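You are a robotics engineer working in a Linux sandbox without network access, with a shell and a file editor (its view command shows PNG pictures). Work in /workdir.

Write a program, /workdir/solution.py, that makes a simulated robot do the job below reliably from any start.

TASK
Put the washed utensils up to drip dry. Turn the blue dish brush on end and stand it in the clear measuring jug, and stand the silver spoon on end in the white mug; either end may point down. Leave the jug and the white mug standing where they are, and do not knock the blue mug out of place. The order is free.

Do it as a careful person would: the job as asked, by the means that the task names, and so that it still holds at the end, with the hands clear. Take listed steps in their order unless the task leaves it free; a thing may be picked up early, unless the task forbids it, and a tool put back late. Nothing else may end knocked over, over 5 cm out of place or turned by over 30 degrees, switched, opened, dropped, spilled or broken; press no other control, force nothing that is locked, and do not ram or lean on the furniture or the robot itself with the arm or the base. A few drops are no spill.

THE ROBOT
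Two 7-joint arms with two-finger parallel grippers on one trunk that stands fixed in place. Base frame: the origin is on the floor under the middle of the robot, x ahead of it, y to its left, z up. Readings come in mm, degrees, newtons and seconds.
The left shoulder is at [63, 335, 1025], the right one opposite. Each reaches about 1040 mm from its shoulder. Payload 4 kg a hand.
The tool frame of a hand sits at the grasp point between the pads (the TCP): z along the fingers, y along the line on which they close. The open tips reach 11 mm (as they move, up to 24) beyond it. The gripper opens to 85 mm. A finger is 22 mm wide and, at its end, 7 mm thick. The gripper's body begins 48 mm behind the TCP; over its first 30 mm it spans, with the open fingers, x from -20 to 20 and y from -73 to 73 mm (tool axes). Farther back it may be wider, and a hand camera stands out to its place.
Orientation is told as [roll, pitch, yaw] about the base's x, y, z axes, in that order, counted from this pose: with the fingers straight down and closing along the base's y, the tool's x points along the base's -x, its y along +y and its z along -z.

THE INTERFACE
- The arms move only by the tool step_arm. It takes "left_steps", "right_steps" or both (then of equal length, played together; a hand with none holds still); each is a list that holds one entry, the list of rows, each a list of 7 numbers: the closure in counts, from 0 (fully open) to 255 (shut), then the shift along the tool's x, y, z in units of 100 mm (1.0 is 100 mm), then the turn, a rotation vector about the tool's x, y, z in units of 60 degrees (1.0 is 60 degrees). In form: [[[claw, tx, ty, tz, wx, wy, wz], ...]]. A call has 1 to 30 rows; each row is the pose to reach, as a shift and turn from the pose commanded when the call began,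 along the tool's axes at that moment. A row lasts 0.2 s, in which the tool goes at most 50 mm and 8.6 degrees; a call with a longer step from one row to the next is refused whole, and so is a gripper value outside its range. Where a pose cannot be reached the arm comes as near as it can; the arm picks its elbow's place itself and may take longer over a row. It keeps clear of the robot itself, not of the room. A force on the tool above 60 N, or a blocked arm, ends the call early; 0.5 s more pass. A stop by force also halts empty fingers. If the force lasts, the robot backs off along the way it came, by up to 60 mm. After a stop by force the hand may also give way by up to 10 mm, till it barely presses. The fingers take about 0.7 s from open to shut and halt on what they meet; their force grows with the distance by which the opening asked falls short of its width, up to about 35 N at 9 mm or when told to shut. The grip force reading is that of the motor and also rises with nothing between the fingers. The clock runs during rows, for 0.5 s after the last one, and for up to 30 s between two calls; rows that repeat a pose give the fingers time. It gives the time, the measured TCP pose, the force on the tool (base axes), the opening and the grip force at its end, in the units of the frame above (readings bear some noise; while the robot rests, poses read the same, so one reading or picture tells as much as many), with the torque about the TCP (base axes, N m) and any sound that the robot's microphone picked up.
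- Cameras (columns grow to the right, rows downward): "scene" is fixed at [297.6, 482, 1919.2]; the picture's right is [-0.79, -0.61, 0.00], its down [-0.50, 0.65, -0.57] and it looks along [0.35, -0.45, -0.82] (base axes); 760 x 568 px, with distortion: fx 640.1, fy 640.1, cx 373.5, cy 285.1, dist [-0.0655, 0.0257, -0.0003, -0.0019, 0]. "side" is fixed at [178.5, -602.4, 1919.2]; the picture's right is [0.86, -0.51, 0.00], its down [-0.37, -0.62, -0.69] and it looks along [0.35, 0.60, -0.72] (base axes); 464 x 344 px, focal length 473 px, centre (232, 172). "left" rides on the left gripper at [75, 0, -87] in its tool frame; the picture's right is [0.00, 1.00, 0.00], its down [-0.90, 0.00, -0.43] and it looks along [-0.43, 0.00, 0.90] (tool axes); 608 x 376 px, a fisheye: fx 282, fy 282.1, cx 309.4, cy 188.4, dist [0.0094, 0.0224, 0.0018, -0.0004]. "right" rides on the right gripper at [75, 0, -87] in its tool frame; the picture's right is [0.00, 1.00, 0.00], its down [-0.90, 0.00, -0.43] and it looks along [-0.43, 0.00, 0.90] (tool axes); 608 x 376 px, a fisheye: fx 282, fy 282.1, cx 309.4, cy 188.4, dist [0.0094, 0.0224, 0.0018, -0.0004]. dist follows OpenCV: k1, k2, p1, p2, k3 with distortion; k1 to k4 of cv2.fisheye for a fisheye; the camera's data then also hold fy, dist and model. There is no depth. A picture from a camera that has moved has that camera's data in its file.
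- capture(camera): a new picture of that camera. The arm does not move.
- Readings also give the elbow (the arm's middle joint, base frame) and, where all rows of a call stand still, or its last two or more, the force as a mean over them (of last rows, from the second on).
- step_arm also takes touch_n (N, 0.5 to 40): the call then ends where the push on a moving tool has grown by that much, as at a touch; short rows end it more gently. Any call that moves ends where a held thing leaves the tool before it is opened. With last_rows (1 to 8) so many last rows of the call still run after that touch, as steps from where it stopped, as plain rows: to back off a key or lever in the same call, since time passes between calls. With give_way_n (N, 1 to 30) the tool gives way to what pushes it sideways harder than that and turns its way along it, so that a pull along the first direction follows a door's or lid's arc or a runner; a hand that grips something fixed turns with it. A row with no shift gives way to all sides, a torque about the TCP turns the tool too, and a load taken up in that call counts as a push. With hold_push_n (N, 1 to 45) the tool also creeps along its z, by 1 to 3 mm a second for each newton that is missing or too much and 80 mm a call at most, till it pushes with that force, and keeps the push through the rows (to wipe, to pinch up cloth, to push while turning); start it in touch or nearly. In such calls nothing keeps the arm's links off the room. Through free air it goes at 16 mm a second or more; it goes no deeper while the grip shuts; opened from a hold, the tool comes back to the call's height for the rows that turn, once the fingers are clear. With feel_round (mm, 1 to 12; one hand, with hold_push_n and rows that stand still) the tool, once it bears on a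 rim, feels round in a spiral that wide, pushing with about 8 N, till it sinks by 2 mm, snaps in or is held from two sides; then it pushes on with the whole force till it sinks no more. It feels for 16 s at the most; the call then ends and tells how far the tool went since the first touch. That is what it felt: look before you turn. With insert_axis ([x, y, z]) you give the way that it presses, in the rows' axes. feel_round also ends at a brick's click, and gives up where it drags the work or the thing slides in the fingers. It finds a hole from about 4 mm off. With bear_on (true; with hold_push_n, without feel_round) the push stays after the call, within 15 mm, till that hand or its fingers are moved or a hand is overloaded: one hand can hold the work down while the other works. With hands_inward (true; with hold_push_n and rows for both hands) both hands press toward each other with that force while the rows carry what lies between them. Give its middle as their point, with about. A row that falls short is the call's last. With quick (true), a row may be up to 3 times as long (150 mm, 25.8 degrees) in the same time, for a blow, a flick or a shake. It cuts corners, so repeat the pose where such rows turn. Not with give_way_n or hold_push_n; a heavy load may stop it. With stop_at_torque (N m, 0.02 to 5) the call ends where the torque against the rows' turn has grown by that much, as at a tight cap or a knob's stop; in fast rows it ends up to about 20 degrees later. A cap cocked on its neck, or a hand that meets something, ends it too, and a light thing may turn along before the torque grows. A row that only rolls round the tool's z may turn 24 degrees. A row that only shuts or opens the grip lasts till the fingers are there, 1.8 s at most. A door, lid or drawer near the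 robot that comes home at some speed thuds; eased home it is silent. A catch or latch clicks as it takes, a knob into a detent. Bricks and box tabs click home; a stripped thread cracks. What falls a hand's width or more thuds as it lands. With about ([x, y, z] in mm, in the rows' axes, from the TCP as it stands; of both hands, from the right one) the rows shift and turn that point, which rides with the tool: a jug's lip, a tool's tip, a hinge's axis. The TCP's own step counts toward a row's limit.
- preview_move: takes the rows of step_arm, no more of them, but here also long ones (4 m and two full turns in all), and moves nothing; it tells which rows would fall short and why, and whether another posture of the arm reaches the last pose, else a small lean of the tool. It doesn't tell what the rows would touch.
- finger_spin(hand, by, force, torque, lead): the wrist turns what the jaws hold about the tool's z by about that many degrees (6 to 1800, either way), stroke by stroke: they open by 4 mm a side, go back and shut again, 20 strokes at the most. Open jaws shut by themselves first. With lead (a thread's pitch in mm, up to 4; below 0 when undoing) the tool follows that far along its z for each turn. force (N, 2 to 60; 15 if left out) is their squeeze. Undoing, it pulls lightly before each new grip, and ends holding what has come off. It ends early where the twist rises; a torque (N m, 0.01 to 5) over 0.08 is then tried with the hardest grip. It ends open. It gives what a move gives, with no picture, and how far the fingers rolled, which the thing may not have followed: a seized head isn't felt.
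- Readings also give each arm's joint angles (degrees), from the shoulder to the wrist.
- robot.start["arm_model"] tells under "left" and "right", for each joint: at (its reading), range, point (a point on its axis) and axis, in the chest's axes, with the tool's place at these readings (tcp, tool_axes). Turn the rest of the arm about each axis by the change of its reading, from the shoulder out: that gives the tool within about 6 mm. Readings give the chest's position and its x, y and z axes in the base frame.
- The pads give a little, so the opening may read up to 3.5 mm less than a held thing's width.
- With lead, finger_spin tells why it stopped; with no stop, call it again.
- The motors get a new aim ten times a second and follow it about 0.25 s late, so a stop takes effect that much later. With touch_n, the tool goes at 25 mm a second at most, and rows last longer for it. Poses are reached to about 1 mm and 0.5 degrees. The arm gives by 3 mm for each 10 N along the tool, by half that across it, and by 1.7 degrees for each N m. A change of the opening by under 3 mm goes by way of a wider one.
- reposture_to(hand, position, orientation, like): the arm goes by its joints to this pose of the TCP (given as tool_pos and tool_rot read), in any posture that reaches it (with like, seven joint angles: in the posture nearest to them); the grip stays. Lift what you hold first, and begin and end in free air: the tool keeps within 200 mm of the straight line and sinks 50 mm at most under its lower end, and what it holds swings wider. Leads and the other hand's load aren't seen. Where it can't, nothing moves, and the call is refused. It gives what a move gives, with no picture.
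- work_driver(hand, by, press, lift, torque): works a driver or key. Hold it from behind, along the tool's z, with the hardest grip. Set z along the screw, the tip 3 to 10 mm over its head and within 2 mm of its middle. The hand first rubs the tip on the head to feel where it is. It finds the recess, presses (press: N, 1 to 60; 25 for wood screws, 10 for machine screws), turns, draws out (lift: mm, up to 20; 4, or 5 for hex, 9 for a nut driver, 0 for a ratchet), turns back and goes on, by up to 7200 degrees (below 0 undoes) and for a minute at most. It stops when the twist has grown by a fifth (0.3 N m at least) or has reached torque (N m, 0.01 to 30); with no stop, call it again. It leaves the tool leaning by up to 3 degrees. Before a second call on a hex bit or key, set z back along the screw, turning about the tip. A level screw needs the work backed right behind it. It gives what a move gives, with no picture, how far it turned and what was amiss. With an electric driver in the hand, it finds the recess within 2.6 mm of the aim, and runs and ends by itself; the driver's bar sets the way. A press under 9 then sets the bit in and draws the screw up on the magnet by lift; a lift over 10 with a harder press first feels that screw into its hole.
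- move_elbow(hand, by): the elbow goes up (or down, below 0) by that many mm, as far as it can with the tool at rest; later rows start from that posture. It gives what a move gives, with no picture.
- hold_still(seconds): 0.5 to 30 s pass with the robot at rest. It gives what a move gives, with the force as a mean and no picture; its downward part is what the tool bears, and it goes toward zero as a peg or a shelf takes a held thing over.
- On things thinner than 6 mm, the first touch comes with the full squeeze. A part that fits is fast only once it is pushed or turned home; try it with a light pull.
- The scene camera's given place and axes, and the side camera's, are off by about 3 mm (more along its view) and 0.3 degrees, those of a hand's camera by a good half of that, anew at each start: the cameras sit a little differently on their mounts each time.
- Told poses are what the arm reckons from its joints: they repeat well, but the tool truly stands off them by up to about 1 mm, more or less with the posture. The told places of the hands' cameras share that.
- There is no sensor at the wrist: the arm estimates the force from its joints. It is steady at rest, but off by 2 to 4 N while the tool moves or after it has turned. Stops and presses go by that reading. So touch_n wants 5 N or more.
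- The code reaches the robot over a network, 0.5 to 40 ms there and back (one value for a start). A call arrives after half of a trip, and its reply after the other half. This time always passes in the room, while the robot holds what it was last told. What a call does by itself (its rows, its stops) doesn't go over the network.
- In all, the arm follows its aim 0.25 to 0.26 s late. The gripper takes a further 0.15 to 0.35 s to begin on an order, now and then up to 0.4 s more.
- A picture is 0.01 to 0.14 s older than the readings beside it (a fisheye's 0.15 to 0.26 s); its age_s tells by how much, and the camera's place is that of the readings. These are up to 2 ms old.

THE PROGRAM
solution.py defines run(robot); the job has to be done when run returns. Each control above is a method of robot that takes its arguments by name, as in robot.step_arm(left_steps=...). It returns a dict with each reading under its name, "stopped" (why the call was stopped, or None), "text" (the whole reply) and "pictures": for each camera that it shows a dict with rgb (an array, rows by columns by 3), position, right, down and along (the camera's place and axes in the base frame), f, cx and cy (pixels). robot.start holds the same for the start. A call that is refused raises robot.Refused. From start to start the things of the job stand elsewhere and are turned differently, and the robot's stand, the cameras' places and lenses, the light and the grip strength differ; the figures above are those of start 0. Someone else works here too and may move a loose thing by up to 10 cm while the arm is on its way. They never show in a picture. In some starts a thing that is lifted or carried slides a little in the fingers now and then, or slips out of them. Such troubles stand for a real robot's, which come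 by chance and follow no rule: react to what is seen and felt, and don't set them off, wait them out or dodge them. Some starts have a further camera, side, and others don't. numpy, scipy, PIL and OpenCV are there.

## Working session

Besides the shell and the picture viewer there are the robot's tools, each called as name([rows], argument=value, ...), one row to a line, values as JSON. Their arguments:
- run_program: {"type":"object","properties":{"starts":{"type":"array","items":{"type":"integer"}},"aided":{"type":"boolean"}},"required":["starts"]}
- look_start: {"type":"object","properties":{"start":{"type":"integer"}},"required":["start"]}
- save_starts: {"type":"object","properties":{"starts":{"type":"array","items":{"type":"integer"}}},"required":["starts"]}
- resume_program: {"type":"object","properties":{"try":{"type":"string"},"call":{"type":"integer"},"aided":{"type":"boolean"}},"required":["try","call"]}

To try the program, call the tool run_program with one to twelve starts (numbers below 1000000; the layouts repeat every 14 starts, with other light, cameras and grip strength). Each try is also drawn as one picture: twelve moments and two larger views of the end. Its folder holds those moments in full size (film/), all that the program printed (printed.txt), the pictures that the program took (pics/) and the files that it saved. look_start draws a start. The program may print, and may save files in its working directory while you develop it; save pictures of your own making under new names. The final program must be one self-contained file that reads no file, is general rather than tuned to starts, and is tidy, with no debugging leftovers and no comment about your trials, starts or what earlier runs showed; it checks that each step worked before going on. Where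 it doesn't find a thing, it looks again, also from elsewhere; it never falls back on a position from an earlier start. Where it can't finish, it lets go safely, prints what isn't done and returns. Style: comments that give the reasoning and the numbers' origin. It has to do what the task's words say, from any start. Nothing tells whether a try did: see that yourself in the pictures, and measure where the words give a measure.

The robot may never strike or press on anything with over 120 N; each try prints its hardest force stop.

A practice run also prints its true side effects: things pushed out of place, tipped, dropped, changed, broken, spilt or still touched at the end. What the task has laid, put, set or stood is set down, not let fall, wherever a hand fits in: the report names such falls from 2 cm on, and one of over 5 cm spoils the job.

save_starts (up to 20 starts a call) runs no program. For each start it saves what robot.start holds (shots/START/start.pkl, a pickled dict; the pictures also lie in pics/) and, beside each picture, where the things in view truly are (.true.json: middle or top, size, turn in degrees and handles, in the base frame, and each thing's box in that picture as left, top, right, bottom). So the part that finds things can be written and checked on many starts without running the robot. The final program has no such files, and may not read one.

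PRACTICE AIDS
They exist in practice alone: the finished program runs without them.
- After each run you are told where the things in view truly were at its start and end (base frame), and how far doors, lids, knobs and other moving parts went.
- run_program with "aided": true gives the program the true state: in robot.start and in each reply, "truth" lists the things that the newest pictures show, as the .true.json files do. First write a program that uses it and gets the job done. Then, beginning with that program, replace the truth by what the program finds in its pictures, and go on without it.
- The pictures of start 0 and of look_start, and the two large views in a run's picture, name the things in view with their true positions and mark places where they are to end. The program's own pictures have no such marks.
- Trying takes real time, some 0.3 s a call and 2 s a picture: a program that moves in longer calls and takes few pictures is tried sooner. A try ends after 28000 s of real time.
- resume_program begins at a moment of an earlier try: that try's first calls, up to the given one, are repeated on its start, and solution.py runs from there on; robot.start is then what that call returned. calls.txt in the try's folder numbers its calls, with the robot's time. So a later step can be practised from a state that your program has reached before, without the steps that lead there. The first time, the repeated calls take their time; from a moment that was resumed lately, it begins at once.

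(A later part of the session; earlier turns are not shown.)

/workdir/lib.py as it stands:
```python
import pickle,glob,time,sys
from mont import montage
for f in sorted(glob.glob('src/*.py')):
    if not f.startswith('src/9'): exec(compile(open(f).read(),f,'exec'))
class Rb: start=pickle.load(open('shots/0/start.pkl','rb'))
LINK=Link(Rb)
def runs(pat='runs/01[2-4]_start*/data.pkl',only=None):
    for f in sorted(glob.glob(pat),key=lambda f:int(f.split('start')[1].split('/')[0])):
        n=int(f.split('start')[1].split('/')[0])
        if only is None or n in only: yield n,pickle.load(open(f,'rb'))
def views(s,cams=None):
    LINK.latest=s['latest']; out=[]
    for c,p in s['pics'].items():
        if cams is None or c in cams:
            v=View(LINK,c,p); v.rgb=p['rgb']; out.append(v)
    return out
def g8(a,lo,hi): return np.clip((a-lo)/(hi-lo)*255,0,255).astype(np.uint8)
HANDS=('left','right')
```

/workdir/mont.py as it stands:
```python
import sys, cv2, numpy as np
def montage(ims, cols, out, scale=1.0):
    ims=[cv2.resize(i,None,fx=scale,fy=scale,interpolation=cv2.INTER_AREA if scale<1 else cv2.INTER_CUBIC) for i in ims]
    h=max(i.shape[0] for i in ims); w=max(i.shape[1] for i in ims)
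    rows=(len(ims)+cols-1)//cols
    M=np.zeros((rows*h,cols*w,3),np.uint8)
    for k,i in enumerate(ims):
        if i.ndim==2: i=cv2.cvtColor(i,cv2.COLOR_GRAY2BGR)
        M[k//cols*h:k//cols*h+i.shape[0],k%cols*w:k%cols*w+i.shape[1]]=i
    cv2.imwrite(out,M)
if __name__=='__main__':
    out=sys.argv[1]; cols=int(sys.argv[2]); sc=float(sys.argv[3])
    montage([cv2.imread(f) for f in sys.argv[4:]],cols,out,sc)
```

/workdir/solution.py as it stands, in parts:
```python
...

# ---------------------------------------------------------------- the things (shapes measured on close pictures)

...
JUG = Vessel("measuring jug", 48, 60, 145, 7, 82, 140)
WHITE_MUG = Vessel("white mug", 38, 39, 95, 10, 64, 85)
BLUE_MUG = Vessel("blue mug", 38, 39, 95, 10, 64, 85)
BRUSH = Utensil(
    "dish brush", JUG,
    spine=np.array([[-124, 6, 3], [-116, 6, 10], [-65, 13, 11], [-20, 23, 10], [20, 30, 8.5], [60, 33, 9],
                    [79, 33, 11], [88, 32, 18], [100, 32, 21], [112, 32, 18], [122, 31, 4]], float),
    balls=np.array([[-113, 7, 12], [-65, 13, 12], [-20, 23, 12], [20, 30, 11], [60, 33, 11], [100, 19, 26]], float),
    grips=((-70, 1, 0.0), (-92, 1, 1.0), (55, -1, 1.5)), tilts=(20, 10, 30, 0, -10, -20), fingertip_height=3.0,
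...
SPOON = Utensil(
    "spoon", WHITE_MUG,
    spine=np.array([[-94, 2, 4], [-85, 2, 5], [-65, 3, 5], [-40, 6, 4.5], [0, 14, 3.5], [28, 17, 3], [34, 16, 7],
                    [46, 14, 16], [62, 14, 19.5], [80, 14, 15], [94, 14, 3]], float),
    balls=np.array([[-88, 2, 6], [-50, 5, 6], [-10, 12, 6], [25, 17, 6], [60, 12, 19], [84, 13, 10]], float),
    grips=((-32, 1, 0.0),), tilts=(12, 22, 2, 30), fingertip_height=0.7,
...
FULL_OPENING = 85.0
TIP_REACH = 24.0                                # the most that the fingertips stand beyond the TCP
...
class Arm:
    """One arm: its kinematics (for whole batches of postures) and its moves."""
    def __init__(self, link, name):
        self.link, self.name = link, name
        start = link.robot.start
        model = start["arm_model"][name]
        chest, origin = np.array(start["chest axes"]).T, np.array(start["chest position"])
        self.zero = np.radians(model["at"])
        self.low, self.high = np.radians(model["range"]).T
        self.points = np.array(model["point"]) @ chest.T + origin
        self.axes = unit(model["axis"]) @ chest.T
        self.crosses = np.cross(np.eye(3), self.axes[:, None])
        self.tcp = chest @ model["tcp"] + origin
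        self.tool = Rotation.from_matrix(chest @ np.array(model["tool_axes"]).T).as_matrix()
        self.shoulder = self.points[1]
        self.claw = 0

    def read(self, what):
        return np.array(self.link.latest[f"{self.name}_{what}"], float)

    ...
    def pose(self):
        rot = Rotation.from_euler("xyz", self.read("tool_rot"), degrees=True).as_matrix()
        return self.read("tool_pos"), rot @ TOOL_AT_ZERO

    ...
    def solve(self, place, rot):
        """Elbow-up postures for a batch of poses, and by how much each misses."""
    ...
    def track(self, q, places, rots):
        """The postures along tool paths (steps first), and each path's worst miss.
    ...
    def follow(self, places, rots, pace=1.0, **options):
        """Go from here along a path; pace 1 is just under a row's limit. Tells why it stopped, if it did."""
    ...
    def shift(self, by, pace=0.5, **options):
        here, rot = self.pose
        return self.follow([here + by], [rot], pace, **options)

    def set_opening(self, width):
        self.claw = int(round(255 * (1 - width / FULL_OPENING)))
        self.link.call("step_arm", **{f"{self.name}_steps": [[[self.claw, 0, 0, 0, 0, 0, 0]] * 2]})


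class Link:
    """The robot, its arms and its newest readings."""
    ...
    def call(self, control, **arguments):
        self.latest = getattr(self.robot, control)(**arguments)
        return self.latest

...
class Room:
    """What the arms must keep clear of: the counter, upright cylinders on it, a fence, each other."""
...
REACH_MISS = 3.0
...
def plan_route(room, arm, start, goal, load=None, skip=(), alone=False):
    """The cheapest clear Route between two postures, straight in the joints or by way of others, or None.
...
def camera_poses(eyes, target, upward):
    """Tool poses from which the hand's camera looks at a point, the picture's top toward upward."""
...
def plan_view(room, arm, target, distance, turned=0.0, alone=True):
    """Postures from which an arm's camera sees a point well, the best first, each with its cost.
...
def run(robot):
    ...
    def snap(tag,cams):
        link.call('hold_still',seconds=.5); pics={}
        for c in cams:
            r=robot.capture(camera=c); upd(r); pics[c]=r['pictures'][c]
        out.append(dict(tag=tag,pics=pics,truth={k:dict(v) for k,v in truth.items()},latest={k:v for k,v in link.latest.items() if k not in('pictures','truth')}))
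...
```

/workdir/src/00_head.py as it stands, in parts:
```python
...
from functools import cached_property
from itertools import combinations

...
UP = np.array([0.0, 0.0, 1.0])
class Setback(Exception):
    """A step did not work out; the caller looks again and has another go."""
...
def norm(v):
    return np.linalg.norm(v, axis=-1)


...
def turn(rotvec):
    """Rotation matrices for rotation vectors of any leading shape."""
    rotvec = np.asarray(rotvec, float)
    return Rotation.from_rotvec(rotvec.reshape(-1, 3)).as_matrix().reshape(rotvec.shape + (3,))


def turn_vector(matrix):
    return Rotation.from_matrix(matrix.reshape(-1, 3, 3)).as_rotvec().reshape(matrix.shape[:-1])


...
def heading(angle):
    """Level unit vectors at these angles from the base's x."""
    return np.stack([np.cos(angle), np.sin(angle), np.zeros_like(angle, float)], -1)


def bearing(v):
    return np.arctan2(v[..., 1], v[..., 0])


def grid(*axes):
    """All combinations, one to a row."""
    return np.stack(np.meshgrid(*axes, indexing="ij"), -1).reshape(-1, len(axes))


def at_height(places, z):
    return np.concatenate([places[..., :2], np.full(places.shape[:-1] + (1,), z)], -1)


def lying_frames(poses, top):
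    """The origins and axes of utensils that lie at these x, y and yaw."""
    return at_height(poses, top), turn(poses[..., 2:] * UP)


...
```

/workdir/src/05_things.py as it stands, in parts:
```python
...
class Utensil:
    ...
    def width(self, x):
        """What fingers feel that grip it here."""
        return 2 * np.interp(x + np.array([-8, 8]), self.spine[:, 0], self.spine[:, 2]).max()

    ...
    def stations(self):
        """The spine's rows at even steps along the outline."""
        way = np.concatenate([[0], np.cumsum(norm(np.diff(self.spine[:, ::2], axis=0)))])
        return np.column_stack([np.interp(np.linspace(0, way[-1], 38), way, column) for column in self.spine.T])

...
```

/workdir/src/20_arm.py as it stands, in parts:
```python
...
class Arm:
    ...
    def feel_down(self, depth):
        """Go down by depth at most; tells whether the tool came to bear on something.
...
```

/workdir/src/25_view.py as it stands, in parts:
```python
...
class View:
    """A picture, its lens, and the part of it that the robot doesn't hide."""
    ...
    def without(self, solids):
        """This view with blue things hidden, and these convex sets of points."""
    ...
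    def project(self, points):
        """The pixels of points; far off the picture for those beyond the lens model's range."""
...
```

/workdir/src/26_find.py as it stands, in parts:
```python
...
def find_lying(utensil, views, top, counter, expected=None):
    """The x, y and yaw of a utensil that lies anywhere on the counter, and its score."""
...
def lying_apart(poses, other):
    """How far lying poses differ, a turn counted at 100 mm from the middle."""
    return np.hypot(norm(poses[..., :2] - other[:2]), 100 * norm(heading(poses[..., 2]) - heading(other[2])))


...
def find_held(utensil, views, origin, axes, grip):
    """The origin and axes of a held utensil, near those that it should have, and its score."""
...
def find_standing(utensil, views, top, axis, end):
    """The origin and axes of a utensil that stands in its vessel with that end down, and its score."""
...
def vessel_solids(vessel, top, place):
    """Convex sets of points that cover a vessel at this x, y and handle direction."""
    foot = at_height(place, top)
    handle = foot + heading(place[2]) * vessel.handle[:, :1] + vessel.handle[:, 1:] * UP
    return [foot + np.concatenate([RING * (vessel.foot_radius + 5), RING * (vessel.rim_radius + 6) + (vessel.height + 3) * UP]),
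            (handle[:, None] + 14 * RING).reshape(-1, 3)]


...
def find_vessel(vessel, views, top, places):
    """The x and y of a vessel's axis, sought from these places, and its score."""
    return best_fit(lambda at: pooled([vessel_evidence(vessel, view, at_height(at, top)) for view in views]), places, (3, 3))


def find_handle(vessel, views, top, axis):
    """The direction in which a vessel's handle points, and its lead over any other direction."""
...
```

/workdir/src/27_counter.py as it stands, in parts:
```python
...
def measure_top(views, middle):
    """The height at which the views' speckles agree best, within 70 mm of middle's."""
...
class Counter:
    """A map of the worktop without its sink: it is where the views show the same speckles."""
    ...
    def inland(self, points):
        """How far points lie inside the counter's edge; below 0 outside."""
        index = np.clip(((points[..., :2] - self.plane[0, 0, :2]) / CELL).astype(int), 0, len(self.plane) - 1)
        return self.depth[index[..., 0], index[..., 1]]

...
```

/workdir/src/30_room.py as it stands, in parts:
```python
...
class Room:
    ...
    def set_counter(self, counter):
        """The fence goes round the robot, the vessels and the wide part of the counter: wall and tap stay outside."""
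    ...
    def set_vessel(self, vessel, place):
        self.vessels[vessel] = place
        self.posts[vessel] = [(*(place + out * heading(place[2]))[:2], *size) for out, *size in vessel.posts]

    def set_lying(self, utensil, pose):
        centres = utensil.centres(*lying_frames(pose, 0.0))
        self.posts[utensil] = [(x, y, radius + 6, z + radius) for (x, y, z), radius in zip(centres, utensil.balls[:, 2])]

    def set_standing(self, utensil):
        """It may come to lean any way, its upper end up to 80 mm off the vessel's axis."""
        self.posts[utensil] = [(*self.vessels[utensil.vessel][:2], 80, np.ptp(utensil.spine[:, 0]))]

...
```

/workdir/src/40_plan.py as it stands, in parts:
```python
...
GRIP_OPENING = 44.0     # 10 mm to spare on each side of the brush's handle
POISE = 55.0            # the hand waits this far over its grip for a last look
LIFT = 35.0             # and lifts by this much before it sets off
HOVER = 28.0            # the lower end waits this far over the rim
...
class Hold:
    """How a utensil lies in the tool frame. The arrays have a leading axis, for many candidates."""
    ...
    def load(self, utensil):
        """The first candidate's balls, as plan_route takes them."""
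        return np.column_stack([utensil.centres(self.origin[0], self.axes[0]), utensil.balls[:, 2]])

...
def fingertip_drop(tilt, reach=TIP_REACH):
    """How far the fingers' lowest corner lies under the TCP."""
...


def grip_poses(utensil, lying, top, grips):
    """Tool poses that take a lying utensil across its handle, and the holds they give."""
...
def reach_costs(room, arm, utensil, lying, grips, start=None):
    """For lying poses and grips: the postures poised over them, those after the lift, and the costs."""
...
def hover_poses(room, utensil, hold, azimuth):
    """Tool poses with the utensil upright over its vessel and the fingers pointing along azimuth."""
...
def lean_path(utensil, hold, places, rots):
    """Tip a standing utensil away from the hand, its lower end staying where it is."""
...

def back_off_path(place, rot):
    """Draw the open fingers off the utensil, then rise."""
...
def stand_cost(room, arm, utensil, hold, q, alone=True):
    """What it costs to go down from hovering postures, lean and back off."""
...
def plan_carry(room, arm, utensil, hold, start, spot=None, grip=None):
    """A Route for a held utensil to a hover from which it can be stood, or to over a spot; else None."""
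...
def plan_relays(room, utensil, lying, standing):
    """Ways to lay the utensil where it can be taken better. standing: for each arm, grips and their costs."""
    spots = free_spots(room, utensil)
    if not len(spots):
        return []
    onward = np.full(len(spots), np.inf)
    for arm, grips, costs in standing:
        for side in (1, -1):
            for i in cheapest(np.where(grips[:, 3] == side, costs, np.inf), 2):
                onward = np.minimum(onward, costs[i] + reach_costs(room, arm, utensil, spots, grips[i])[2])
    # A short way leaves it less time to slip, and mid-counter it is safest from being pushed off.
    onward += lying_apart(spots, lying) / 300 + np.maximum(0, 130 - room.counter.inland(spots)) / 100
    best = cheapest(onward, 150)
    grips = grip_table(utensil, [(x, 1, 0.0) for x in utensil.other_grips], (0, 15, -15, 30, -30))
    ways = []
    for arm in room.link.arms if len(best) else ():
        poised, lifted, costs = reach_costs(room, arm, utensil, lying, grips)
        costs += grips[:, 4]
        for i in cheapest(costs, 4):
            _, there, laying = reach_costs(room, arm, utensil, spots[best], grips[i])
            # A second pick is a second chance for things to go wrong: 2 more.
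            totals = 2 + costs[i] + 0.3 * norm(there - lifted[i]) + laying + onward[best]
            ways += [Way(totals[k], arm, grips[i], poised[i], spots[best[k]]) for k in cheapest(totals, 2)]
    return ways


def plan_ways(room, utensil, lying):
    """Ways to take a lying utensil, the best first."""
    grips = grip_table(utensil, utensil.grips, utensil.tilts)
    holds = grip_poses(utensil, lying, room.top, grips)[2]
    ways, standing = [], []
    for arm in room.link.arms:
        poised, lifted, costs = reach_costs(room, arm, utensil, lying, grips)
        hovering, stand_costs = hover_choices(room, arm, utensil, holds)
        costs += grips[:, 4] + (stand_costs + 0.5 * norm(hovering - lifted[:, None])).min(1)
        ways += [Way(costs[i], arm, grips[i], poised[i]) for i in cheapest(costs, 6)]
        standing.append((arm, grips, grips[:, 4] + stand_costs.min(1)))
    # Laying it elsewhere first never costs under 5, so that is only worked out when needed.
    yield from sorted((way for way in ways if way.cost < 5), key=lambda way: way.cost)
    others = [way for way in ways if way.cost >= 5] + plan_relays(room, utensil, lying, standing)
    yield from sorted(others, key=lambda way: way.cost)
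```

```bash
cd /workdir; sed -i 's/goes wrong: 2 more/goes wrong: 3 more/; s/to go wrong: 2 more/to go wrong: 3 more/; s/totals = 2 + costs/totals = 3 + costs/; s/never costs under 5/hardly ever costs under 6/; s/way.cost < 5)/way.cost < 6)/; s/way.cost >= 5\]/way.cost >= 6]/' src/40_plan.py
sed -i 's/^from itertools import combinations/from itertools import combinations, islice/' src/00_head.py
cat > src/90_job.py <<'EOF'
# ---------------------------------------------------------------- looking round

SURVEY_RANGE = 470.0    # from here a hand's camera takes in the whole counter
CLOSE_RANGE = 290.0     # and from here a pixel is a millimetre
SWINGS = (0.0, 0.8, -0.8, 0.4, -0.4)    # the sides from which a place is looked at, one after another


def go(stopped):
    if stopped:
        raise Setback(stopped)


class Lookout:
    """Moves the hands' cameras about and keeps the room up to date."""

    def __init__(self, link, room):
        self.link, self.room = link, room
        scene = link.latest["pictures"]["scene"]
        eye, along = np.array(scene["position"]), np.array(scene["along"])
        self.middle = eye + along * (room.top - eye[2]) / along[2]     # the scene camera is aimed at the work
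        self.lying = {}                                                # utensil: x, y and yaw where last seen

    def travel(self, arm, goal):
        route = plan_route(self.room, arm, arm.joints, goal)
        if route:
            go(arm.follow(route.places, route.rots))
        return route is not None

    def park(self, *arms):
        """High before its own shoulder, a hand is out of the way and still sees the counter."""
        for arm in arms:
            eye = arm.shoulder + [330, 50 * np.sign(arm.shoulder[1]), 400]
            places, rots = camera_poses(eye[None], eye + (self.middle - eye) * [0.45, 0.45, 1], [1, 0, 0.5])
            if norm(arm.pose[0] - places[0]) > 30:
                self.travel(arm, arm.solve(places, rots)[0][0])

    def aim(self, target, distance, swing=0.0, only=None):
        """Bring a hand's camera to bear on a point: the better placed one, or only this one. Gives its arm, or None."""
        choices = [choice for arm in ([only] if only else self.link.arms)
                   for choice in plan_view(self.room, arm, target, distance, swing, alone=not only)]
        for _, arm, posture in sorted(choices, key=lambda choice: choice[0]):
            if not only:
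                self.park(self.link.other(arm))
            if self.travel(arm, posture):
                return arm
        return None

    def views(self, *arms, fixed=True):
        # The arm lags by 0.25 s and a picture may be as old again.
        self.link.call("hold_still", seconds=0.5)
        cameras = [arm.name for arm in arms if arm] + (self.link.fixed_cameras if fixed else [])
        return [View(self.link, camera, self.link.robot.capture(camera=camera)["pictures"][camera]) for camera in cameras]

    def survey(self):
        """Measure the counter and find all that is on it, looking from more sides while a vessel is missing."""
        room, arms = self.room, self.link.arms
        self.park(*arms)
        views = self.views(*arms, fixed=False)
        self.middle[2] = measure_top(views, self.middle)
        self.middle[:2] = Counter(views, self.middle).places(10, 10).mean(0)
        for swings in ((-0.8, 0.8), (0.0,), (-1.4, 1.4)):
            for arm in arms:
                for swing in swings:
                    if self.aim(self.middle, SURVEY_RANGE, swing, arm):
                        views += self.views(arm, fixed=False)
                self.park(arm)
            room.top = self.middle[2] = measure_top(views, self.middle)
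            counter = Counter(views, self.middle)
            # A vessel hides the counter round it, so it may stand well outside the part that was mapped.
            found = [vessel for vessel in VESSELS if self.sight_vessel(vessel, views, counter.places(7, -160))]
            missing = [vessel.name for vessel in (JUG, WHITE_MUG, BLUE_MUG) if vessel not in found]
            if not missing:
                room.set_counter(counter)
                for utensil in (BRUSH, SPOON):
                    self.sight_lying(utensil, views)
                return
        raise Setback(f"the {' and the '.join(missing)} could not be found")

    def sight_vessel(self, vessel, views, places, to_beat=0.0):
        """Seek a vessel at these places, and take it into the room if it shows well enough."""
        for other, place in self.room.vessels.items():
            if other is not vessel:
                places = places[norm(places - place[:2]) > other.foot_radius + vessel.foot_radius - 15]
        axis, score = find_vessel(vessel, views, self.room.top, places)
        if score < max(vessel.least_score, to_beat):
            return False
        angle, lead = find_handle(vessel, views, self.room.top, axis)
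        known = self.room.vessels.get(vessel)
        if known is not None and (lead < 0.14 or norm(axis - known[:2]) < 15):
            angle = known[2]
        self.room.set_vessel(vessel, np.append(axis, angle))
        return True

    def near(self, vessel, least=0.0, most=115.0):
        """Places round where a vessel was last seen; someone may have moved it by up to 100 mm."""
        steps = grid(*[np.arange(-most, most + 1, 5)] * 2)
        return self.room.vessels[vessel][:2] + steps[(norm(steps) >= least) & (norm(steps) <= most)]

    def vessels_moved(self, views):
        """Follow any vessel that shows clearly better elsewhere than where it was."""
        moved = False
        for vessel in (JUG, WHITE_MUG, BLUE_MUG):
            staying = find_vessel(vessel, views, self.room.top, self.near(vessel, most=10))[1]
            moved |= self.sight_vessel(vessel, views, self.near(vessel, least=15), to_beat=staying + 0.15)
        return moved

    def locate_vessel(self, vessel):
        for swing in SWINGS[:3]:
            arm = self.aim(self.room.rim(vessel) - vessel.height / 2 * UP, CLOSE_RANGE, swing)
            if self.sight_vessel(vessel, self.views(arm, fixed=not arm), self.near(vessel)):
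                return
        raise Setback(f"the {vessel.name} is not to be seen")

    def masked(self, utensil, views):
        """The glaze of mugs and kettle has glints and edges much like a spoon's."""
        if utensil.look == "blue":
            return views
        solids = [solid for vessel, place in self.room.vessels.items() if vessel.look != "clear"
                  for solid in vessel_solids(vessel, self.room.top, place)]
        return [view.without(solids) for view in views]

    def sight_lying(self, utensil, views):
        """Take the best place for a lying utensil into the room; gives its score."""
        self.lying[utensil], score = find_lying(utensil, self.masked(utensil, views), self.room.top, self.room.counter,
                                                self.lying.get(utensil))
        self.room.set_lying(utensil, self.lying[utensil])
        return score

    def locate(self, utensil):
        """Look closely where a utensil last lay, then at each best hint in turn. Gives the score, or 0."""
        earlier = []
        for count, swing in enumerate(SWINGS):
            target = at_height(self.lying[utensil], self.room.top)
            self.aim(target, CLOSE_RANGE, swing)
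            views = self.views(*self.link.arms)
            self.vessels_moved(views)
            score = self.sight_lying(utensil, views + earlier)
            # What shows from several sides needn't show as well: it may lie askew or on the sink's rim.
            if score > utensil.least_score * (1 - 0.08 * count) and norm(self.lying[utensil][:2] - target[:2]) < 130:
                return score
            earlier = [min(views, key=lambda view: norm(view.eye - target))] + earlier[:1]
        return 0.0

    def stands(self, utensil):
        """Whether it is seen standing in its vessel."""
        vessel, views = utensil.vessel, []
        for swing in SWINGS[1:3]:
            arm = self.aim(self.room.rim(vessel), CLOSE_RANGE, swing)
            views += self.views(arm, fixed=not views)
            self.vessels_moved(views)
            masked, axis = self.masked(utensil, views), self.room.vessels[vessel]
            ends = {end for _, end, _ in utensil.grips}
            if max(find_standing(utensil, masked, self.room.top, axis, end)[2] for end in ends) > 0.33:
                return True
        return False


# ---------------------------------------------------------------- handling

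class Errand:
    """Taking a utensil once, to stand it or to lay it where it can be taken better."""

    def __init__(self, lookout, utensil, fussy):
        self.lookout, self.link, self.room = lookout, lookout.link, lookout.room
        self.utensil, self.fussy = utensil, fussy
        self.way = self.arm = self.hold = None
        self.trail = []         # the tool's poses since it took hold

    def run(self):
        """Tells whether the utensil was stood, rather than laid."""
        self.approach()
        try:
            self.take()
            self.carry()
            if self.way.spot is None:
                self.stand()
            else:
                self.lay()
        except (Setback, self.link.robot.Refused):
            self.let_go()
            raise
        return self.way.spot is None

    def approach(self):
        """Poise a hand over the utensil, by a way that has been worked out to its end."""
        room, utensil, lying = self.room, self.utensil, self.lookout.lying[self.utensil]
        for way in islice(plan_ways(room, utensil, lying), 20):
            self.lookout.park(self.link.other(way.arm))
            route = plan_route(room, way.arm, way.arm.joints, way.poised)
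            if route is None:
                continue
            _, lifted, cost = reach_costs(room, way.arm, utensil, lying, way.grip, route.end)
            hold = grip_poses(utensil, lying, room.top, way.grip)[2]
            if np.isfinite(cost[0]) and plan_carry(room, way.arm, utensil, hold, lifted[0], way.spot, way.grip):
                self.way, self.arm = way, way.arm
                return go(way.arm.follow(route.places, route.rots))
        raise Setback(f"neither arm has a clear way to the {utensil.name}")

    def take(self):
        lookout, room, utensil, arm = self.lookout, self.room, self.utensil, self.arm
        views, expected = lookout.views(arm), lookout.lying[utensil]
        if lookout.vessels_moved(views):
            raise Setback("a vessel has been moved")
        if lookout.sight_lying(utensil, views) < 0.6 * utensil.least_score or lying_apart(lookout.lying[utensil], expected) > 20:
            raise Setback(f"the {utensil.name} is no longer where it was")
        places, rots, self.hold = grip_poses(utensil, lookout.lying[utensil], room.top, self.way.grip)
        arm.set_opening(GRIP_OPENING)
        go(arm.follow(places + POISE * UP, rots, 0.4))
        # Pictures give the counter's height to about 10 mm, the fingertips to 1. Half open they are 2 mm shorter.
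        height, drop = places[0, 2] - room.top, fingertip_drop(self.way.grip[2], TIP_REACH - 2)
        top = arm.pose[0][2] - drop if arm.feel_down(POISE + height - drop + 20) else room.top
        if top > room.top + 12:
            raise Setback(f"a finger came down on something beside the {utensil.name}")
        go(arm.shift((top + height - arm.pose[0][2]) * UP))
        arm.set_opening(0)
        # The width tells whether it is the place on the handle that was meant, unless the utensil has rolled over.
        if not arm.holding or abs(arm.opening - utensil.width(self.way.grip[0])) > (3 if self.fussy else 11):
            raise Setback(f"the fingers closed to {arm.opening:.0f} mm, which is not the {utensil.name}'s handle")
        if room.counter.inland(places[0]) > 20:
            room.top = top
        self.trail = [arm.pose]
        del room.posts[utensil]
        self.move([arm.pose[0] + LIFT * UP], [arm.pose[1]], 0.3)

    def move(self, places, rots, pace):
        self.trail += zip(places, rots)
        stopped = self.arm.follow(places, rots, pace)
        self.check_grip()
        go(stopped)

    def check_grip(self):
        if not self.arm.holding:
            raise Setback(f"the {self.utensil.name} slipped out of the fingers")

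    def carry(self):
        self.lookout.park(self.link.other(self.arm))
        route = plan_carry(self.room, self.arm, self.utensil, self.hold, self.arm.joints, self.way.spot, self.way.grip)
        if route is None:
            raise Setback(f"there is no clear way on with the {self.utensil.name}")
        self.move(route.places, route.rots, 0.7)

    def lay(self):
        self.arm.feel_down(LIFT)
        self.lookout.lying[self.utensil] = self.way.spot
        self.trail = []
        self.let_go()

    def line_up(self):
        """Measure how the utensil really lies in the fingers, and bring it over the vessel's middle.

        Tells whether that took so small a move that it needs no further look.
        """
        lookout, room, utensil, arm, hold = self.lookout, self.room, self.utensil, self.arm, self.hold
        other = self.link.other(arm)
        lookout.aim(room.rim(utensil.vessel), CLOSE_RANGE + 40, only=other)
        views = lookout.views(arm, other)
        self.check_grip()
        lookout.vessels_moved(views)
        place, rot = arm.pose
        expected = place + rot @ hold.origin[0], rot @ hold.axes[0], hold.grip[0]
        # The cameras disagree by more than a spoon's handle is wide, so the hand's own goes first.
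        origin, axes, score = find_held(utensil, views[:1], *expected) if utensil.look == "chrome" else (None, None, 0)
        if score < 0.55:
            origin, axes, score = find_held(utensil, views, *expected)
        if score > utensil.least_score:
            hold = self.hold = Hold((origin - place)[None] @ rot, rot.T @ axes[None], hold.grip, hold.end)
        places, rots = hover_poses(room, utensil, hold, bearing(rot[None, :, 2]))
        postures, miss = arm.track(arm.joints, places[None], rots[None])
        if norm(places[0] - place) > 50 or miss[0] > REACH_MISS or np.isinf(stand_cost(room, arm, utensil, hold, postures[0])[0]):
            self.carry()
            return False
        if np.isinf(stand_cost(room, arm, utensil, hold, postures[0], alone=False)[0]):
            lookout.park(other)
        self.move(places, rots, 0.3)
        return True

    def lower(self):
        """Go down into the vessel; tells whether the utensil came to rest on its bottom. If not, it rises again."""
        arm, vessel = self.arm, self.utensil.vessel
        hovering, depth = arm.pose[0], HOVER + vessel.height - vessel.floor
        # The lower end's place is known to 5 mm or so, and it may still slide by 15.
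        touched = arm.feel_down(depth + 20)
        self.check_grip()
        if touched and hovering[2] - arm.pose[0][2] > depth - 25:
            if not self.lookout.vessels_moved(self.lookout.views(self.link.other(arm))):
                return True
        go(arm.shift(hovering - arm.pose[0], 0.3))
        return False

    def stand(self):
        utensil, arm = self.utensil, self.arm
        if not any(self.line_up() and self.lower() for _ in range(4)):
            raise Setback(f"the {utensil.name} would not go into the {utensil.vessel.name}")
        # Leant nearly against the rim, it has no way left to fall when the fingers open.
        place, rot = arm.pose
        places, rots = lean_path(utensil, self.hold, place[None] + 2 * UP, rot[None])
        self.trail = []
        arm.follow(places[:, 0], rots[:, 0], 0.4)
        arm.set_opening(GRIP_OPENING)
        self.room.set_standing(utensil)
        go(arm.follow(*back_off_path(*arm.pose), 0.4))
        arm.set_opening(FULL_OPENING)

    def let_go(self):
        """Take what is still held back the way it came and set it down; then open and rise."""
        lookout, arm = self.lookout, self.arm
        if self.trail and arm.holding:
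            lookout.park(self.link.other(arm))
            places, rots = (np.array(part) for part in zip(*self.trail))
            back = slice(max(1, norm(places - arm.pose[0]).argmin()), 0, -1)
            arm.follow(places[back], rots[back], 0.6)
            arm.feel_down(arm.pose[0][2] - places[0, 2])
        if self.trail:
            lookout.lying[self.utensil] = np.append(arm.pose[0][:2], lookout.lying[self.utensil][2])
        self.room.posts.pop(self.utensil, None)
        if arm.claw:
            arm.set_opening(GRIP_OPENING)
            arm.shift(POISE * UP)
            arm.set_opening(FULL_OPENING)


# ---------------------------------------------------------------- the job

def put_up(lookout, utensil, fussy):
    """One go at a utensil; tells whether it then stands in its vessel."""
    lookout.locate_vessel(utensil.vessel)
    if lookout.locate(utensil) and not Errand(lookout, utensil, fussy).run():
        return False
    if lookout.stands(utensil):
        return True
    raise Setback(f"the {utensil.name} is seen neither on the counter nor in the {utensil.vessel.name}")


def run(robot):
    link = Link(robot)
    room = Room(link)
    lookout = Lookout(link, room)
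    # The brush goes first: the jug is reached over the mugs, where a standing spoon would be in the way.
    setbacks = {BRUSH: 0, SPOON: 0}
    for _ in range(14):
        if not setbacks:
            break
        utensil = min(setbacks, key=lambda utensil: setbacks[utensil] // 4)
        try:
            if not room.counter:
                lookout.survey()
            if put_up(lookout, utensil, fussy=setbacks[utensil] < 2):
                print(f"The {utensil.name} stands in the {utensil.vessel.name}.")
                del setbacks[utensil]
        except (Setback, robot.Refused) as setback:
            print(f"Setback: {setback}")
            setbacks[utensil] += 1
    try:
        lookout.park(*link.arms)
    except (Setback, robot.Refused) as setback:
        print(f"The arms could not be parked: {setback}")
    for utensil in setbacks:
        print(f"Not done: the {utensil.name} is not seen standing in the {utensil.vessel.name}.")
EOF
cat > dev_tail.py <<'EOF'


# ======== development logging only
import pickle, sys
_L=[]; _T={}; _say=[]
def say(*a): print('  ',*a)
def _truth(r,room):
    for t in r.get('truth',[]):
        n=t['name']
        if n=='mug':
            ms=[x for x in r['truth'] if x['name']=='mug']
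            if 'white mug' not in _T:
                sp=[x for x in r['truth'] if x['name']=='spoon']
                if len(ms)==2 and sp: ms.sort(key=lambda m:norm(np.array(m['centre'])-sp[0]['centre'])); _T['white mug'],_T['blue mug']=ms
                continue
            n=min(('white mug','blue mug'),key=lambda m:norm(np.array(_T[m]['centre'])-t['centre']))
        _T[n]=t
def _axis(v):
    t=_T.get(v.name); return None if t is None else (np.array(t['centre'])-{JUG:15,KETTLE:28}.get(v,19)*heading(np.radians(t['yaw'])))[:2]
def _wrap(owner,name,after):
    f=getattr(owner,name) if owner else globals()[name]
    def g(*a,**k):
        r=f(*a,**k); after(r,*a,**k); return r
    setattr(owner,name,g) if owner else globals().__setitem__(name,g)
def _views(self,*arms,fixed=True):
    self.link.call("hold_still", seconds=0.5); pics={}
    for c in [arm.name for arm in arms if arm] + (self.link.fixed_cameras if fixed else []):
        r=self.link.robot.capture(camera=c); _truth(r,self.room); pics[c]=r['pictures'][c]
    _L.append(dict(tag=sys._getframe(1).f_code.co_name,pics=pics,truth=dict(_T),latest={k:v for k,v in self.link.latest.items() if k not in('pictures','truth')},
        vessels={v.name:p for v,p in self.room.vessels.items()},top=self.room.top,lying={u.name:p for u,p in self.lying.items()}))
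    return [View(self.link,c,p) for c,p in pics.items()]
Lookout.views=_views
def _err(u,o,R):
    t=_T.get(u.name); return '' if t is None else 'e%.0f'%norm(o+R[:,2]*t['size'][2]/2-t['centre'])
def _n(): return '#%d'%(len(_L)-1)
def _sv(ok,self,v,views,places,to_beat=0):
    a=_axis(v)
    if ok and to_beat: say(_n(),'MOVED',v.name,self.room.vessels[v].round())
    if ok and a is not None and norm(a-self.room.vessels[v][:2])>(6 if v is not KETTLE else 20): say(_n(),'vessel err',v.name,(self.room.vessels[v][:2]-a).round())
    if not ok and not to_beat: say(_n(),'no',v.name)
_wrap(Lookout,'sight_vessel',_sv)
def _note(s): _say.append(s)
def _flush():
    if _say: say(' '.join(_say)); _say.clear()
_wrap(None,'find_lying',lambda r,u,V,top,*a:_note('%s%s %.2f%s'%(_n(),u.name[0],r[1],_err(u,*lying_frames(r[0],910.)))))
def _fh(r,u,V,o,R,grip):
    _note('%sheld%d %.2f%s d%.0f/%.0f'%(_n(),len(V),r[2],_err(u,r[0],r[1]),norm(r[0]-o),np.degrees(norm(turn_vector(R.T@r[1])))))
_wrap(None,'find_held',_fh)
_wrap(None,'find_standing',lambda r,u,V,top,ax,end:_note('%sst%+d %.2f'%(_n(),end,r[2])))
_wrap(Errand,'approach',lambda r,s:_note('WAY %.1f%s x%d t%.0f s%d%s'%(s.way.cost,s.arm.name[0],s.way.grip[0],np.degrees(s.way.grip[2]),s.way.grip[3],'' if s.way.spot is None else ' RELAY')))
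_wrap(Errand,'take',lambda r,s:_note('top%.1f w%.1f'%(s.room.top,s.arm.opening)))
_fd=Arm.feel_down
def _feel(self,d):
    z=self.pose[0][2]; r=_fd(self,d); _note('%s%.0f'%('touch' if r else 'free',z-self.pose[0][2]-d)); return r
Arm.feel_down=_feel
_wrap(Arm,'follow',lambda r,*a,**k:r and 'touch_n' not in k and _note('STOP '+r[:60]))
_wrap(Lookout,'travel',lambda r,s,arm,g:r or _note('noroute'+arm.name[0]))
_wrap(Lookout,'aim',lambda r,*a,**k:r or _note('noaim'))
_wrap(Lookout,'survey',lambda r,s:_note('top%.0f'%s.room.top))
_pu=put_up
def put_up(lo,*a,**k):
    try: return _pu(lo,*a,**k)
    finally: _note('t%.0f'%lo.link.latest['time']); _flush()
_run=run
def run(robot):
    _truth(robot.start,None)
    try: _run(robot)
    finally: _flush(); pickle.dump(_L,open('data.pkl','wb'))
EOF
cat > mk.sh <<'EOF'
cd /workdir; cat src/*.py > solution.py; [ "$1" = final ] || cat dev_tail.py >> solution.py; python3 -c "import ast;ast.parse(open('solution.py').read())"; wc -l solution.py
EOF
sh mk.sh; python3 -m pyflakes solution.py 2>&1 | head
```

```text
1557 solution.py
python3.13: No module named pyflakes
```

run_program(starts=[1,27], aided=true)

```text
start 1: the program ran to its end; ended at 262 s after 135 calls; force stops 0; side effects: none; picture: runs/015_start1/film.png
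truly, at the start (base frame, mm): dish brush middle [639.0, -120.0, 930.0], turned -90.0 degrees; measuring jug middle [808.0, -64.0, 982.0], turned -28.0 degrees; spoon middle [544.0, -182.0, 919.0], turned 69.0 degrees; mug middle [523.0, 36.0, 957.0], turned -69.0 degrees; mug middle [595.0, 183.0, 957.0], turned 9.0 degrees
truly, at the end (base frame, mm): dish brush middle [826.0, -59.0, 1018.0], turned -2.0 degrees; measuring jug middle [807.0, -64.0, 982.0], turned -28.0 degrees; spoon middle [543.0, 49.0, 993.0], turned 172.0 degrees; mug middle [523.0, 36.0, 957.0], turned -69.0 degrees; mug middle [595.0, 183.0, 957.0], turned 9.0 degrees
truly, parts that move: kettle lid turns from 0 (shut) to 82 (open) degrees: -0 at the start, -0 to -0 on the way, -0 at the end; kettle switch turns from 0 (shut) to 14 (open) degrees: 0 at the start, 0 to 0 on the way, 0 at the end; top sink unit drawer slides from 0 (shut) to 475 (open) mm: 0 at the start, 0 to 0 on the way, 0 at the end; second sink unit drawer slides from 0 (shut) to 475 (open) mm: 0 at the start, 0 to 0 on the way, 0 at the end
   #4d 0.82e6 #4s 0.48e2 top912 #6d 0.75e3 WAY 3.2l x-70 t20 s-1 #7d 0.70e3 t78
Setback: the dish brush is no longer where it was
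   #9d 0.74e2 WAY 9.2r x55 t20 s-1 #10d 0.56e2 touch-18 top910.0 w18.4 #11held4 0.65e1 d2/1 touch-15 #13st+1 0.53 #13st-1 0.76 t174
The dish brush stands in the measuring jug.
   #15s 0.54e1 WAY 1.7r x-32 t12 s1 #16s 0.39e3 touch-20 top909.8 w10.4 #17held1 0.74e3 d2/3 touch-17 #19st+1 0.44 t257
The spoon stands in the white mug.

start 27: the program ran to its end; ended at 517 s after 268 calls; force stops 0; side effects: none; picture: runs/015_start27/film.png
truly, at the start (base frame, mm): dish brush middle [680.0, 22.0, 930.0], turned -90.0 degrees; measuring jug middle [932.0, -105.0, 982.0], turned -154.0 degrees; spoon middle [544.0, -34.0, 919.0], turned 69.0 degrees; mug middle [581.0, 186.0, 957.0], turned -175.0 degrees; mug middle [627.0, 393.0, 957.0], turned -70.0 degrees
truly, at the end (base frame, mm): dish brush middle [909.0, -47.0, 1032.0], turned -153.0 degrees; measuring jug middle [856.0, -75.0, 982.0], turned -154.0 degrees; spoon middle [603.0, 215.0, 993.0], turned -91.0 degrees; mug middle [581.0, 186.0, 957.0], turned -175.0 degrees; mug middle [627.0, 393.0, 957.0], turned -70.0 degrees
truly, parts that move: kettle lid turns from 0 (shut) to 82 (open) degrees: -0 at the start, -0 to -0 on the way, -0 at the end; kettle switch turns from 0 (shut) to 14 (open) degrees: 0 at the start, 0 to 0 on the way, 0 at the end; tap spout turns from 0 (shut) to 60 (open) degrees: 0 at the start, 0 to 0 on the way, 0 at the end; tap lever turns from 0 (shut) to 40 (open) degrees: -0 at the start, -0 to -0 on the way, -0 at the end; top sink unit drawer slides from 0 (shut) to 475 (open) mm: 0 at the start, 0 to 0 on the way, 0 at the end; second sink unit drawer slides from 0 (shut) to 475 (open) mm: 0 at the start, 0 to 0 on the way, 0 at the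 end
   #6 MOVED measuring jug [872. -67.   4.]
   #4d 0.84e3 #4s 0.58e3 top912 #6d 0.58e4 WAY 3.8l x-70 t10 s-1 #7d 0.50e10 touch-18 top909.9 w18.4 STOP stopped in row 1 (left hand): the held thing left the tool;  t95
Setback: the dish brush slipped out of the fingers
   #9d 0.52e5 WAY 3.7l x-70 t10 s-1 #10d 0.52e8 touch-20 t144
Setback: the dish brush slipped out of the fingers
   #12d 0.52e4 WAY 3.8l x-70 t10 s-1 #13d 0.52e8 touch-21 top910.1 w24.8 #14held4 0.52e5 d13/12 free-1 t223
Setback: there is no clear way on with the dish brush
   #16d 0.52e6 WAY 3.6l x-70 t10 s-1 #17d 0.52e9 touch-19 t274
Setback: the dish brush slipped out of the fingers
   #19s 0.45e1 WAY 1.8r x-32 t12 s1 #20s 0.31e3 touch-20 top909.6 w10.5 #21held1 0.79e1 d3/2 touch-17 #23st+1 0.38 t363
The spoon stands in the white mug.
   #25d 0.50e5 WAY 6.7l x15 t15 s1 RELAY #26d 0.49e2 touch-21 top910.0 w16.7 touch-9 t421
   #28d 0.66e1 WAY 1.3r x-70 t20 s-1 #29d 0.52e8 touch-19 top909.5 w24.8 #30held4 0.54e2 d17/7 touch-15 #32st+1 0.69 #32st-1 0.48 t510
The dish brush stands in the measuring jug.
```

```bash
cd /workdir; ls runs/015_start27 runs/015_start27/film | head -40; sed -n 28,75p runs/015_start27/calls.txt | cut -c1-200
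```

```text
runs/015_start27:
calls.txt
data.pkl
film
film.png
pics
printed.txt
solution.py

runs/015_start27/film:
00_0s.png
01_25s.png
02_75s.png
03_100s.png
04_136s.png
05_167s.png
06_229s.png
07_269s.png
08_345s.png
09_416s.png
10_491s.png
11_517s.png
28 59.7 s capture
29 59.7 s capture
30 59.8 s capture
31 68.4 s step_arm
32 73.8 s step_arm
33 74.8 s hold_still
34 74.8 s capture
35 74.9 s capture
36 74.9 s capture
37 79.5 s step_arm
38 80.2 s step_arm
39 84.8 s step_arm
40 86.0 s step_arm
41 86.8 s step_arm
42 88.3 s step_arm
43 89.5 s step_arm
44 91.0 s step_arm
45 92.6 s step_arm
46 93.8 s step_arm
47 95.4 s step_arm
48 99.6 s step_arm
49 103.2 s step_arm
50 104.2 s hold_still
51 104.2 s capture
52 107.4 s step_arm
53 108.4 s hold_still
54 108.5 s capture
55 108.5 s capture
56 108.5 s capture
57 108.6 s capture
58 117.7 s step_arm
59 121.9 s step_arm
60 124.8 s step_arm
61 125.8 s hold_still
62 125.8 s capture
63 125.9 s capture
64 125.9 s capture
65 130.4 s step_arm
66 131.1 s step_arm
67 135.6 s step_arm
68 136.7 s step_arm
69 137.4 s step_arm
70 139.0 s step_arm
71 140.1 s step_arm
72 141.7 s step_arm
73 142.8 s step_arm
74 144.3 s step_arm
75 149.1 s step_arm
```

View /workdir/runs/015_start27/film.png

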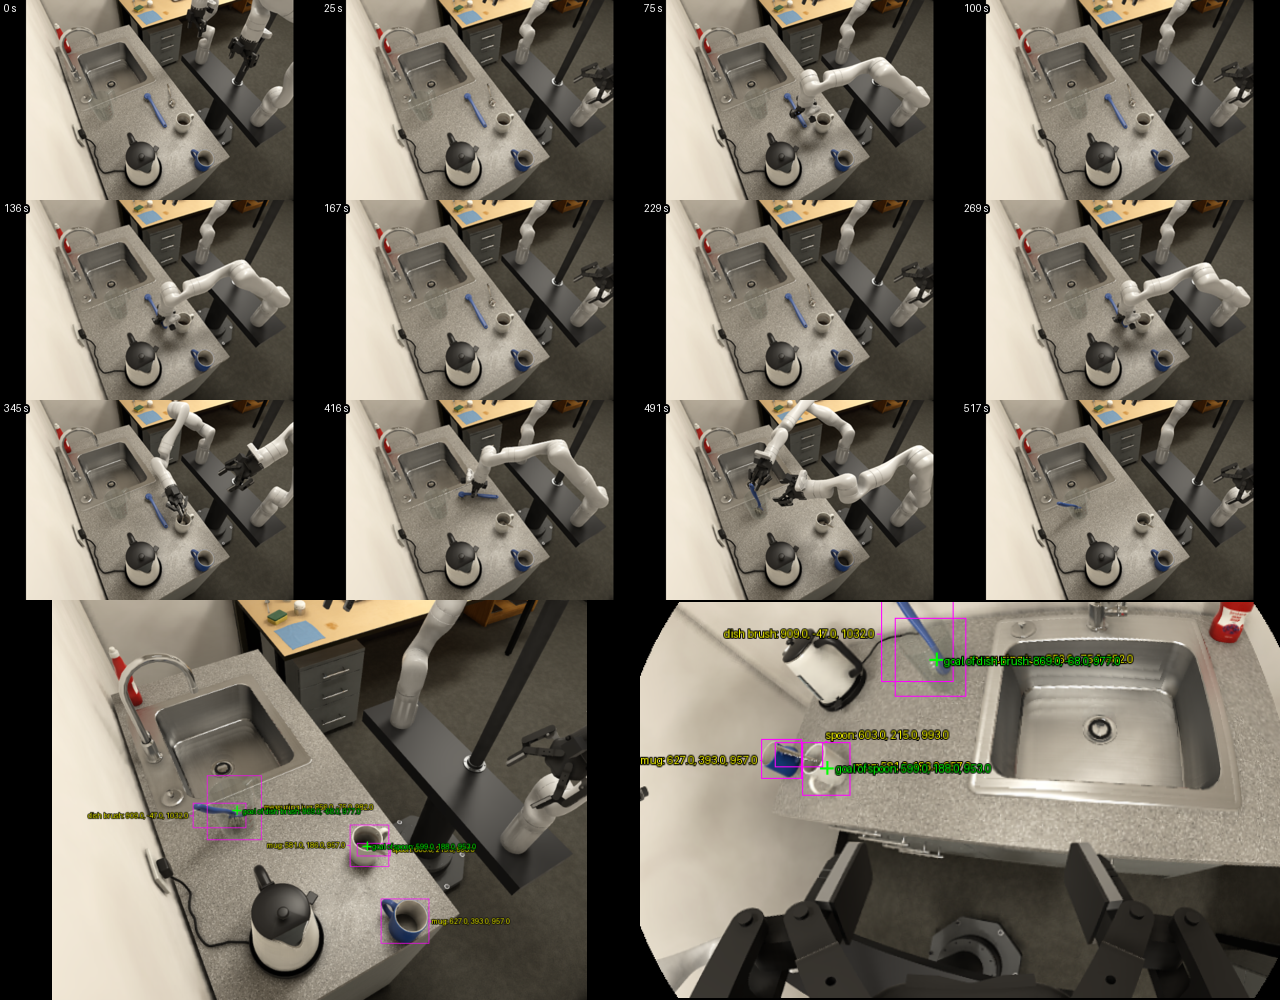

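```bash
cd /workdir; cat > e15.py <<'EOF'
from lib import *
d=pickle.load(open('runs/015_start27/data.pkl','rb')); ims=[]
def draw(v,u,o,R,col):
    x,z,hw,ht=u.stations.T; im=v.im
    for s in(1,-1):
        p=v.project(o+np.column_stack([x,s*hw,z])@R.T); cv2.polylines(im,[(p*2*8).astype(np.int32)],False,col,1,cv2.LINE_AA,3)
for i in (7,10,29):
    s=d[i]; V=views(s); t=s['truth']['dish brush']; true=np.array([*t['centre'][:2],np.radians(t['yaw'])]); p=d[i+1]['lying']['dish brush']
    print(i,t['centre'],t['yaw'],t['tilt'],t['size'],s['top'],list(s['pics']))
    class C: 
        places=staticmethod(lambda a,b: true[:2]+grid(np.arange(-150,150,6),np.arange(-150,150,6))); inland=staticmethod(lambda p: np.full(p.shape[:-1],100.))
    for nm,W in(('all',V),('own',V[:1]),('fixed',V[1:])):
        p,sc=find_lying(BRUSH,W,910,C,true); print('  ',nm,((p-true)@turn(true[2]*UP)).round(2),round(sc,2))
    v=V[0]; v.im=cv2.resize(v.rgb[...,::-1],None,fx=2,fy=2,interpolation=cv2.INTER_CUBIC); draw(v,BRUSH,*lying_frames(true,910.),(0,255,0)); ims.append(v.im[250:,350:900])
montage(ims,3,'v/a.png')
EOF
python3 e15.py
```

```text
7 [680.0, 22.0, 930.0] -90.0 0 [250.0, 50.0, 39.0] 912.0 ['left', 'scene', 'side']
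   all [-7.01 -1.57 -0.01] 0.52
   own [-7.51 -1.03 -0.  ] 0.75
   fixed [-5.53 -5.14  0.  ] 0.5
10 [681.0, 29.0, 930.0] -90.0 4 [250.0, 50.0, 39.0] 909.9240994793952 ['left', 'scene', 'side']
   all [-8.06 -1.69 -0.  ] 0.52
   own [-9.06 -1.24  0.  ] 0.78
   fixed [-5.58 -5.2   0.01] 0.51
29 [621.0, -55.0, 930.0] -30.0 4 [250.0, 50.0, 39.0] 910.0026223255128 ['right', 'scene', 'side']
   all [-7.76 -0.87  0.  ] 0.52
   own [-19.64  -0.15   6.29] 0.58
   fixed [ 0.63 -1.18  0.04] 0.54
```

View /workdir/v/a.png

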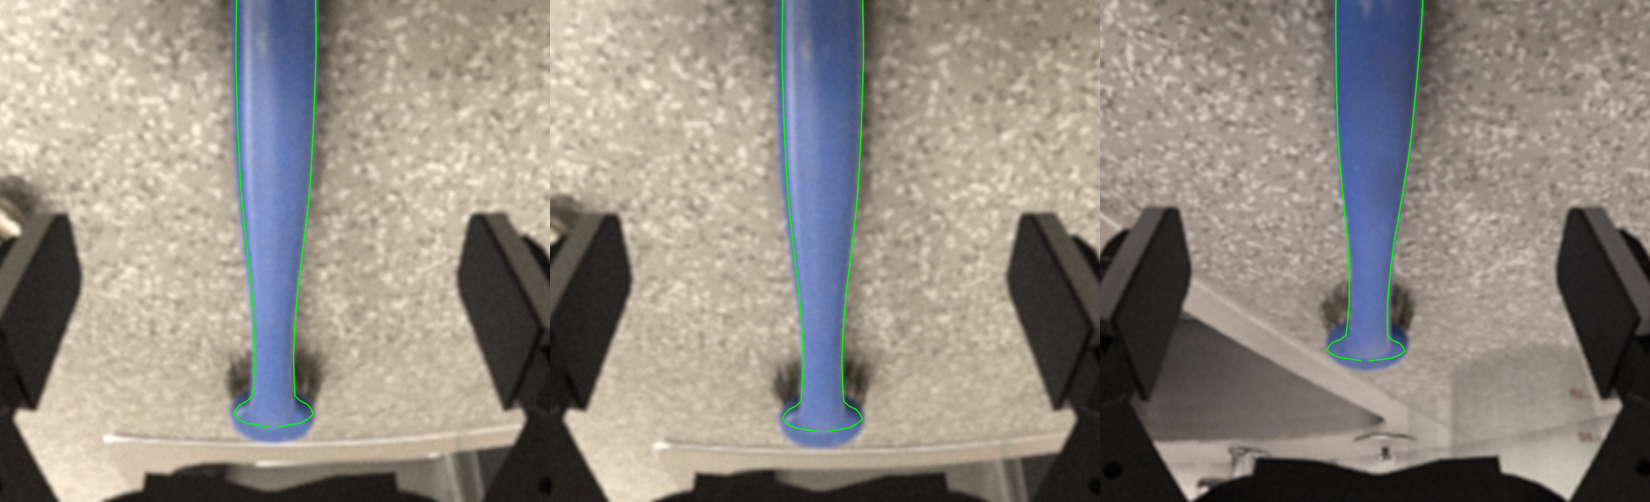

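```bash
cd /workdir; cat > dev_grip.py <<'EOF'

def run(robot):
    link=Link(robot); room=Room(link); room.top=910; lo=Lookout(link,room)
    class C:
        inland=staticmethod(lambda p: np.full(p.shape[:-1],100.))
    room.counter=C
    def T(cam='scene'):
        link.call('hold_still',seconds=.5)
        for c in (cam,'scene'):
            for t in robot.capture(camera=c)['truth']:
                if t['name']=='dish brush': return t
    for t in robot.start['truth']:
        if t['name'] in('mug','measuring jug','kettle'): room.posts[str(t['centre'])]=[(*t['centre'][:2],max(t['size'][:2])/2,t['size'][2])]
    import dataclasses
    arm=None
    for x,fh,tilt in [(-78,3,10),(-78,.7,10),(-62,3,10),(-62,.7,10),(-50,.7,10),(-92,.7,10),(-78,3,10),(-62,.7,20),(-78,.7,10),(-78,3,10),(-62,.7,10),(-92,3,10)]:
        u=dataclasses.replace(BRUSH,fingertip_height=fh); g=np.array([x,1,np.radians(tilt),-1,0])
        for k in range(3):
            t=T(arm.name if arm else 'scene'); L=np.array([*t['centre'][:2],np.radians(t['yaw'])])
            P,R,h=grip_poses(u,L,910,g)
            if arm is None:
                arm=min(link.arms,key=lambda a:reach_costs(room,a,u,L,g)[2][0]); lo.park(link.other(arm)); lo.travel(arm,reach_costs(room,arm,u,L,g)[0][0]); continue
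            if norm(arm.pose[0]-P[0]-POISE*UP)<2: break
            arm.follow(P+POISE*UP,R,.5)
        arm.set_opening(44); arm.follow(P,R,.3); arm.set_opening(0); out='x%d fh%.1f t%d:'%(x,fh,tilt)
        def rel():
            t=T(arm.name); p,Rt=arm.pose; c=(np.array(t['centre'])-p)@Rt-(h.origin[0]+h.axes[0][:,2]*19.5); return ' | w%.1f %s t%d'%(arm.opening,c.round().astype(int),t['tilt'])
        out+=rel(); arm.shift(35*UP,.3); out+=rel()
        if arm.holding:
            arm.shift(25*UP,.7); arm.shift(-25*UP,.7); out+=rel(); arm.shift(-35*UP,.2)
        arm.set_opening(44); arm.follow(P+POISE*UP,R,.5); print(out)
EOF
cat src/*.py dev_grip.py > solution.py
```

```text
(no output)
```

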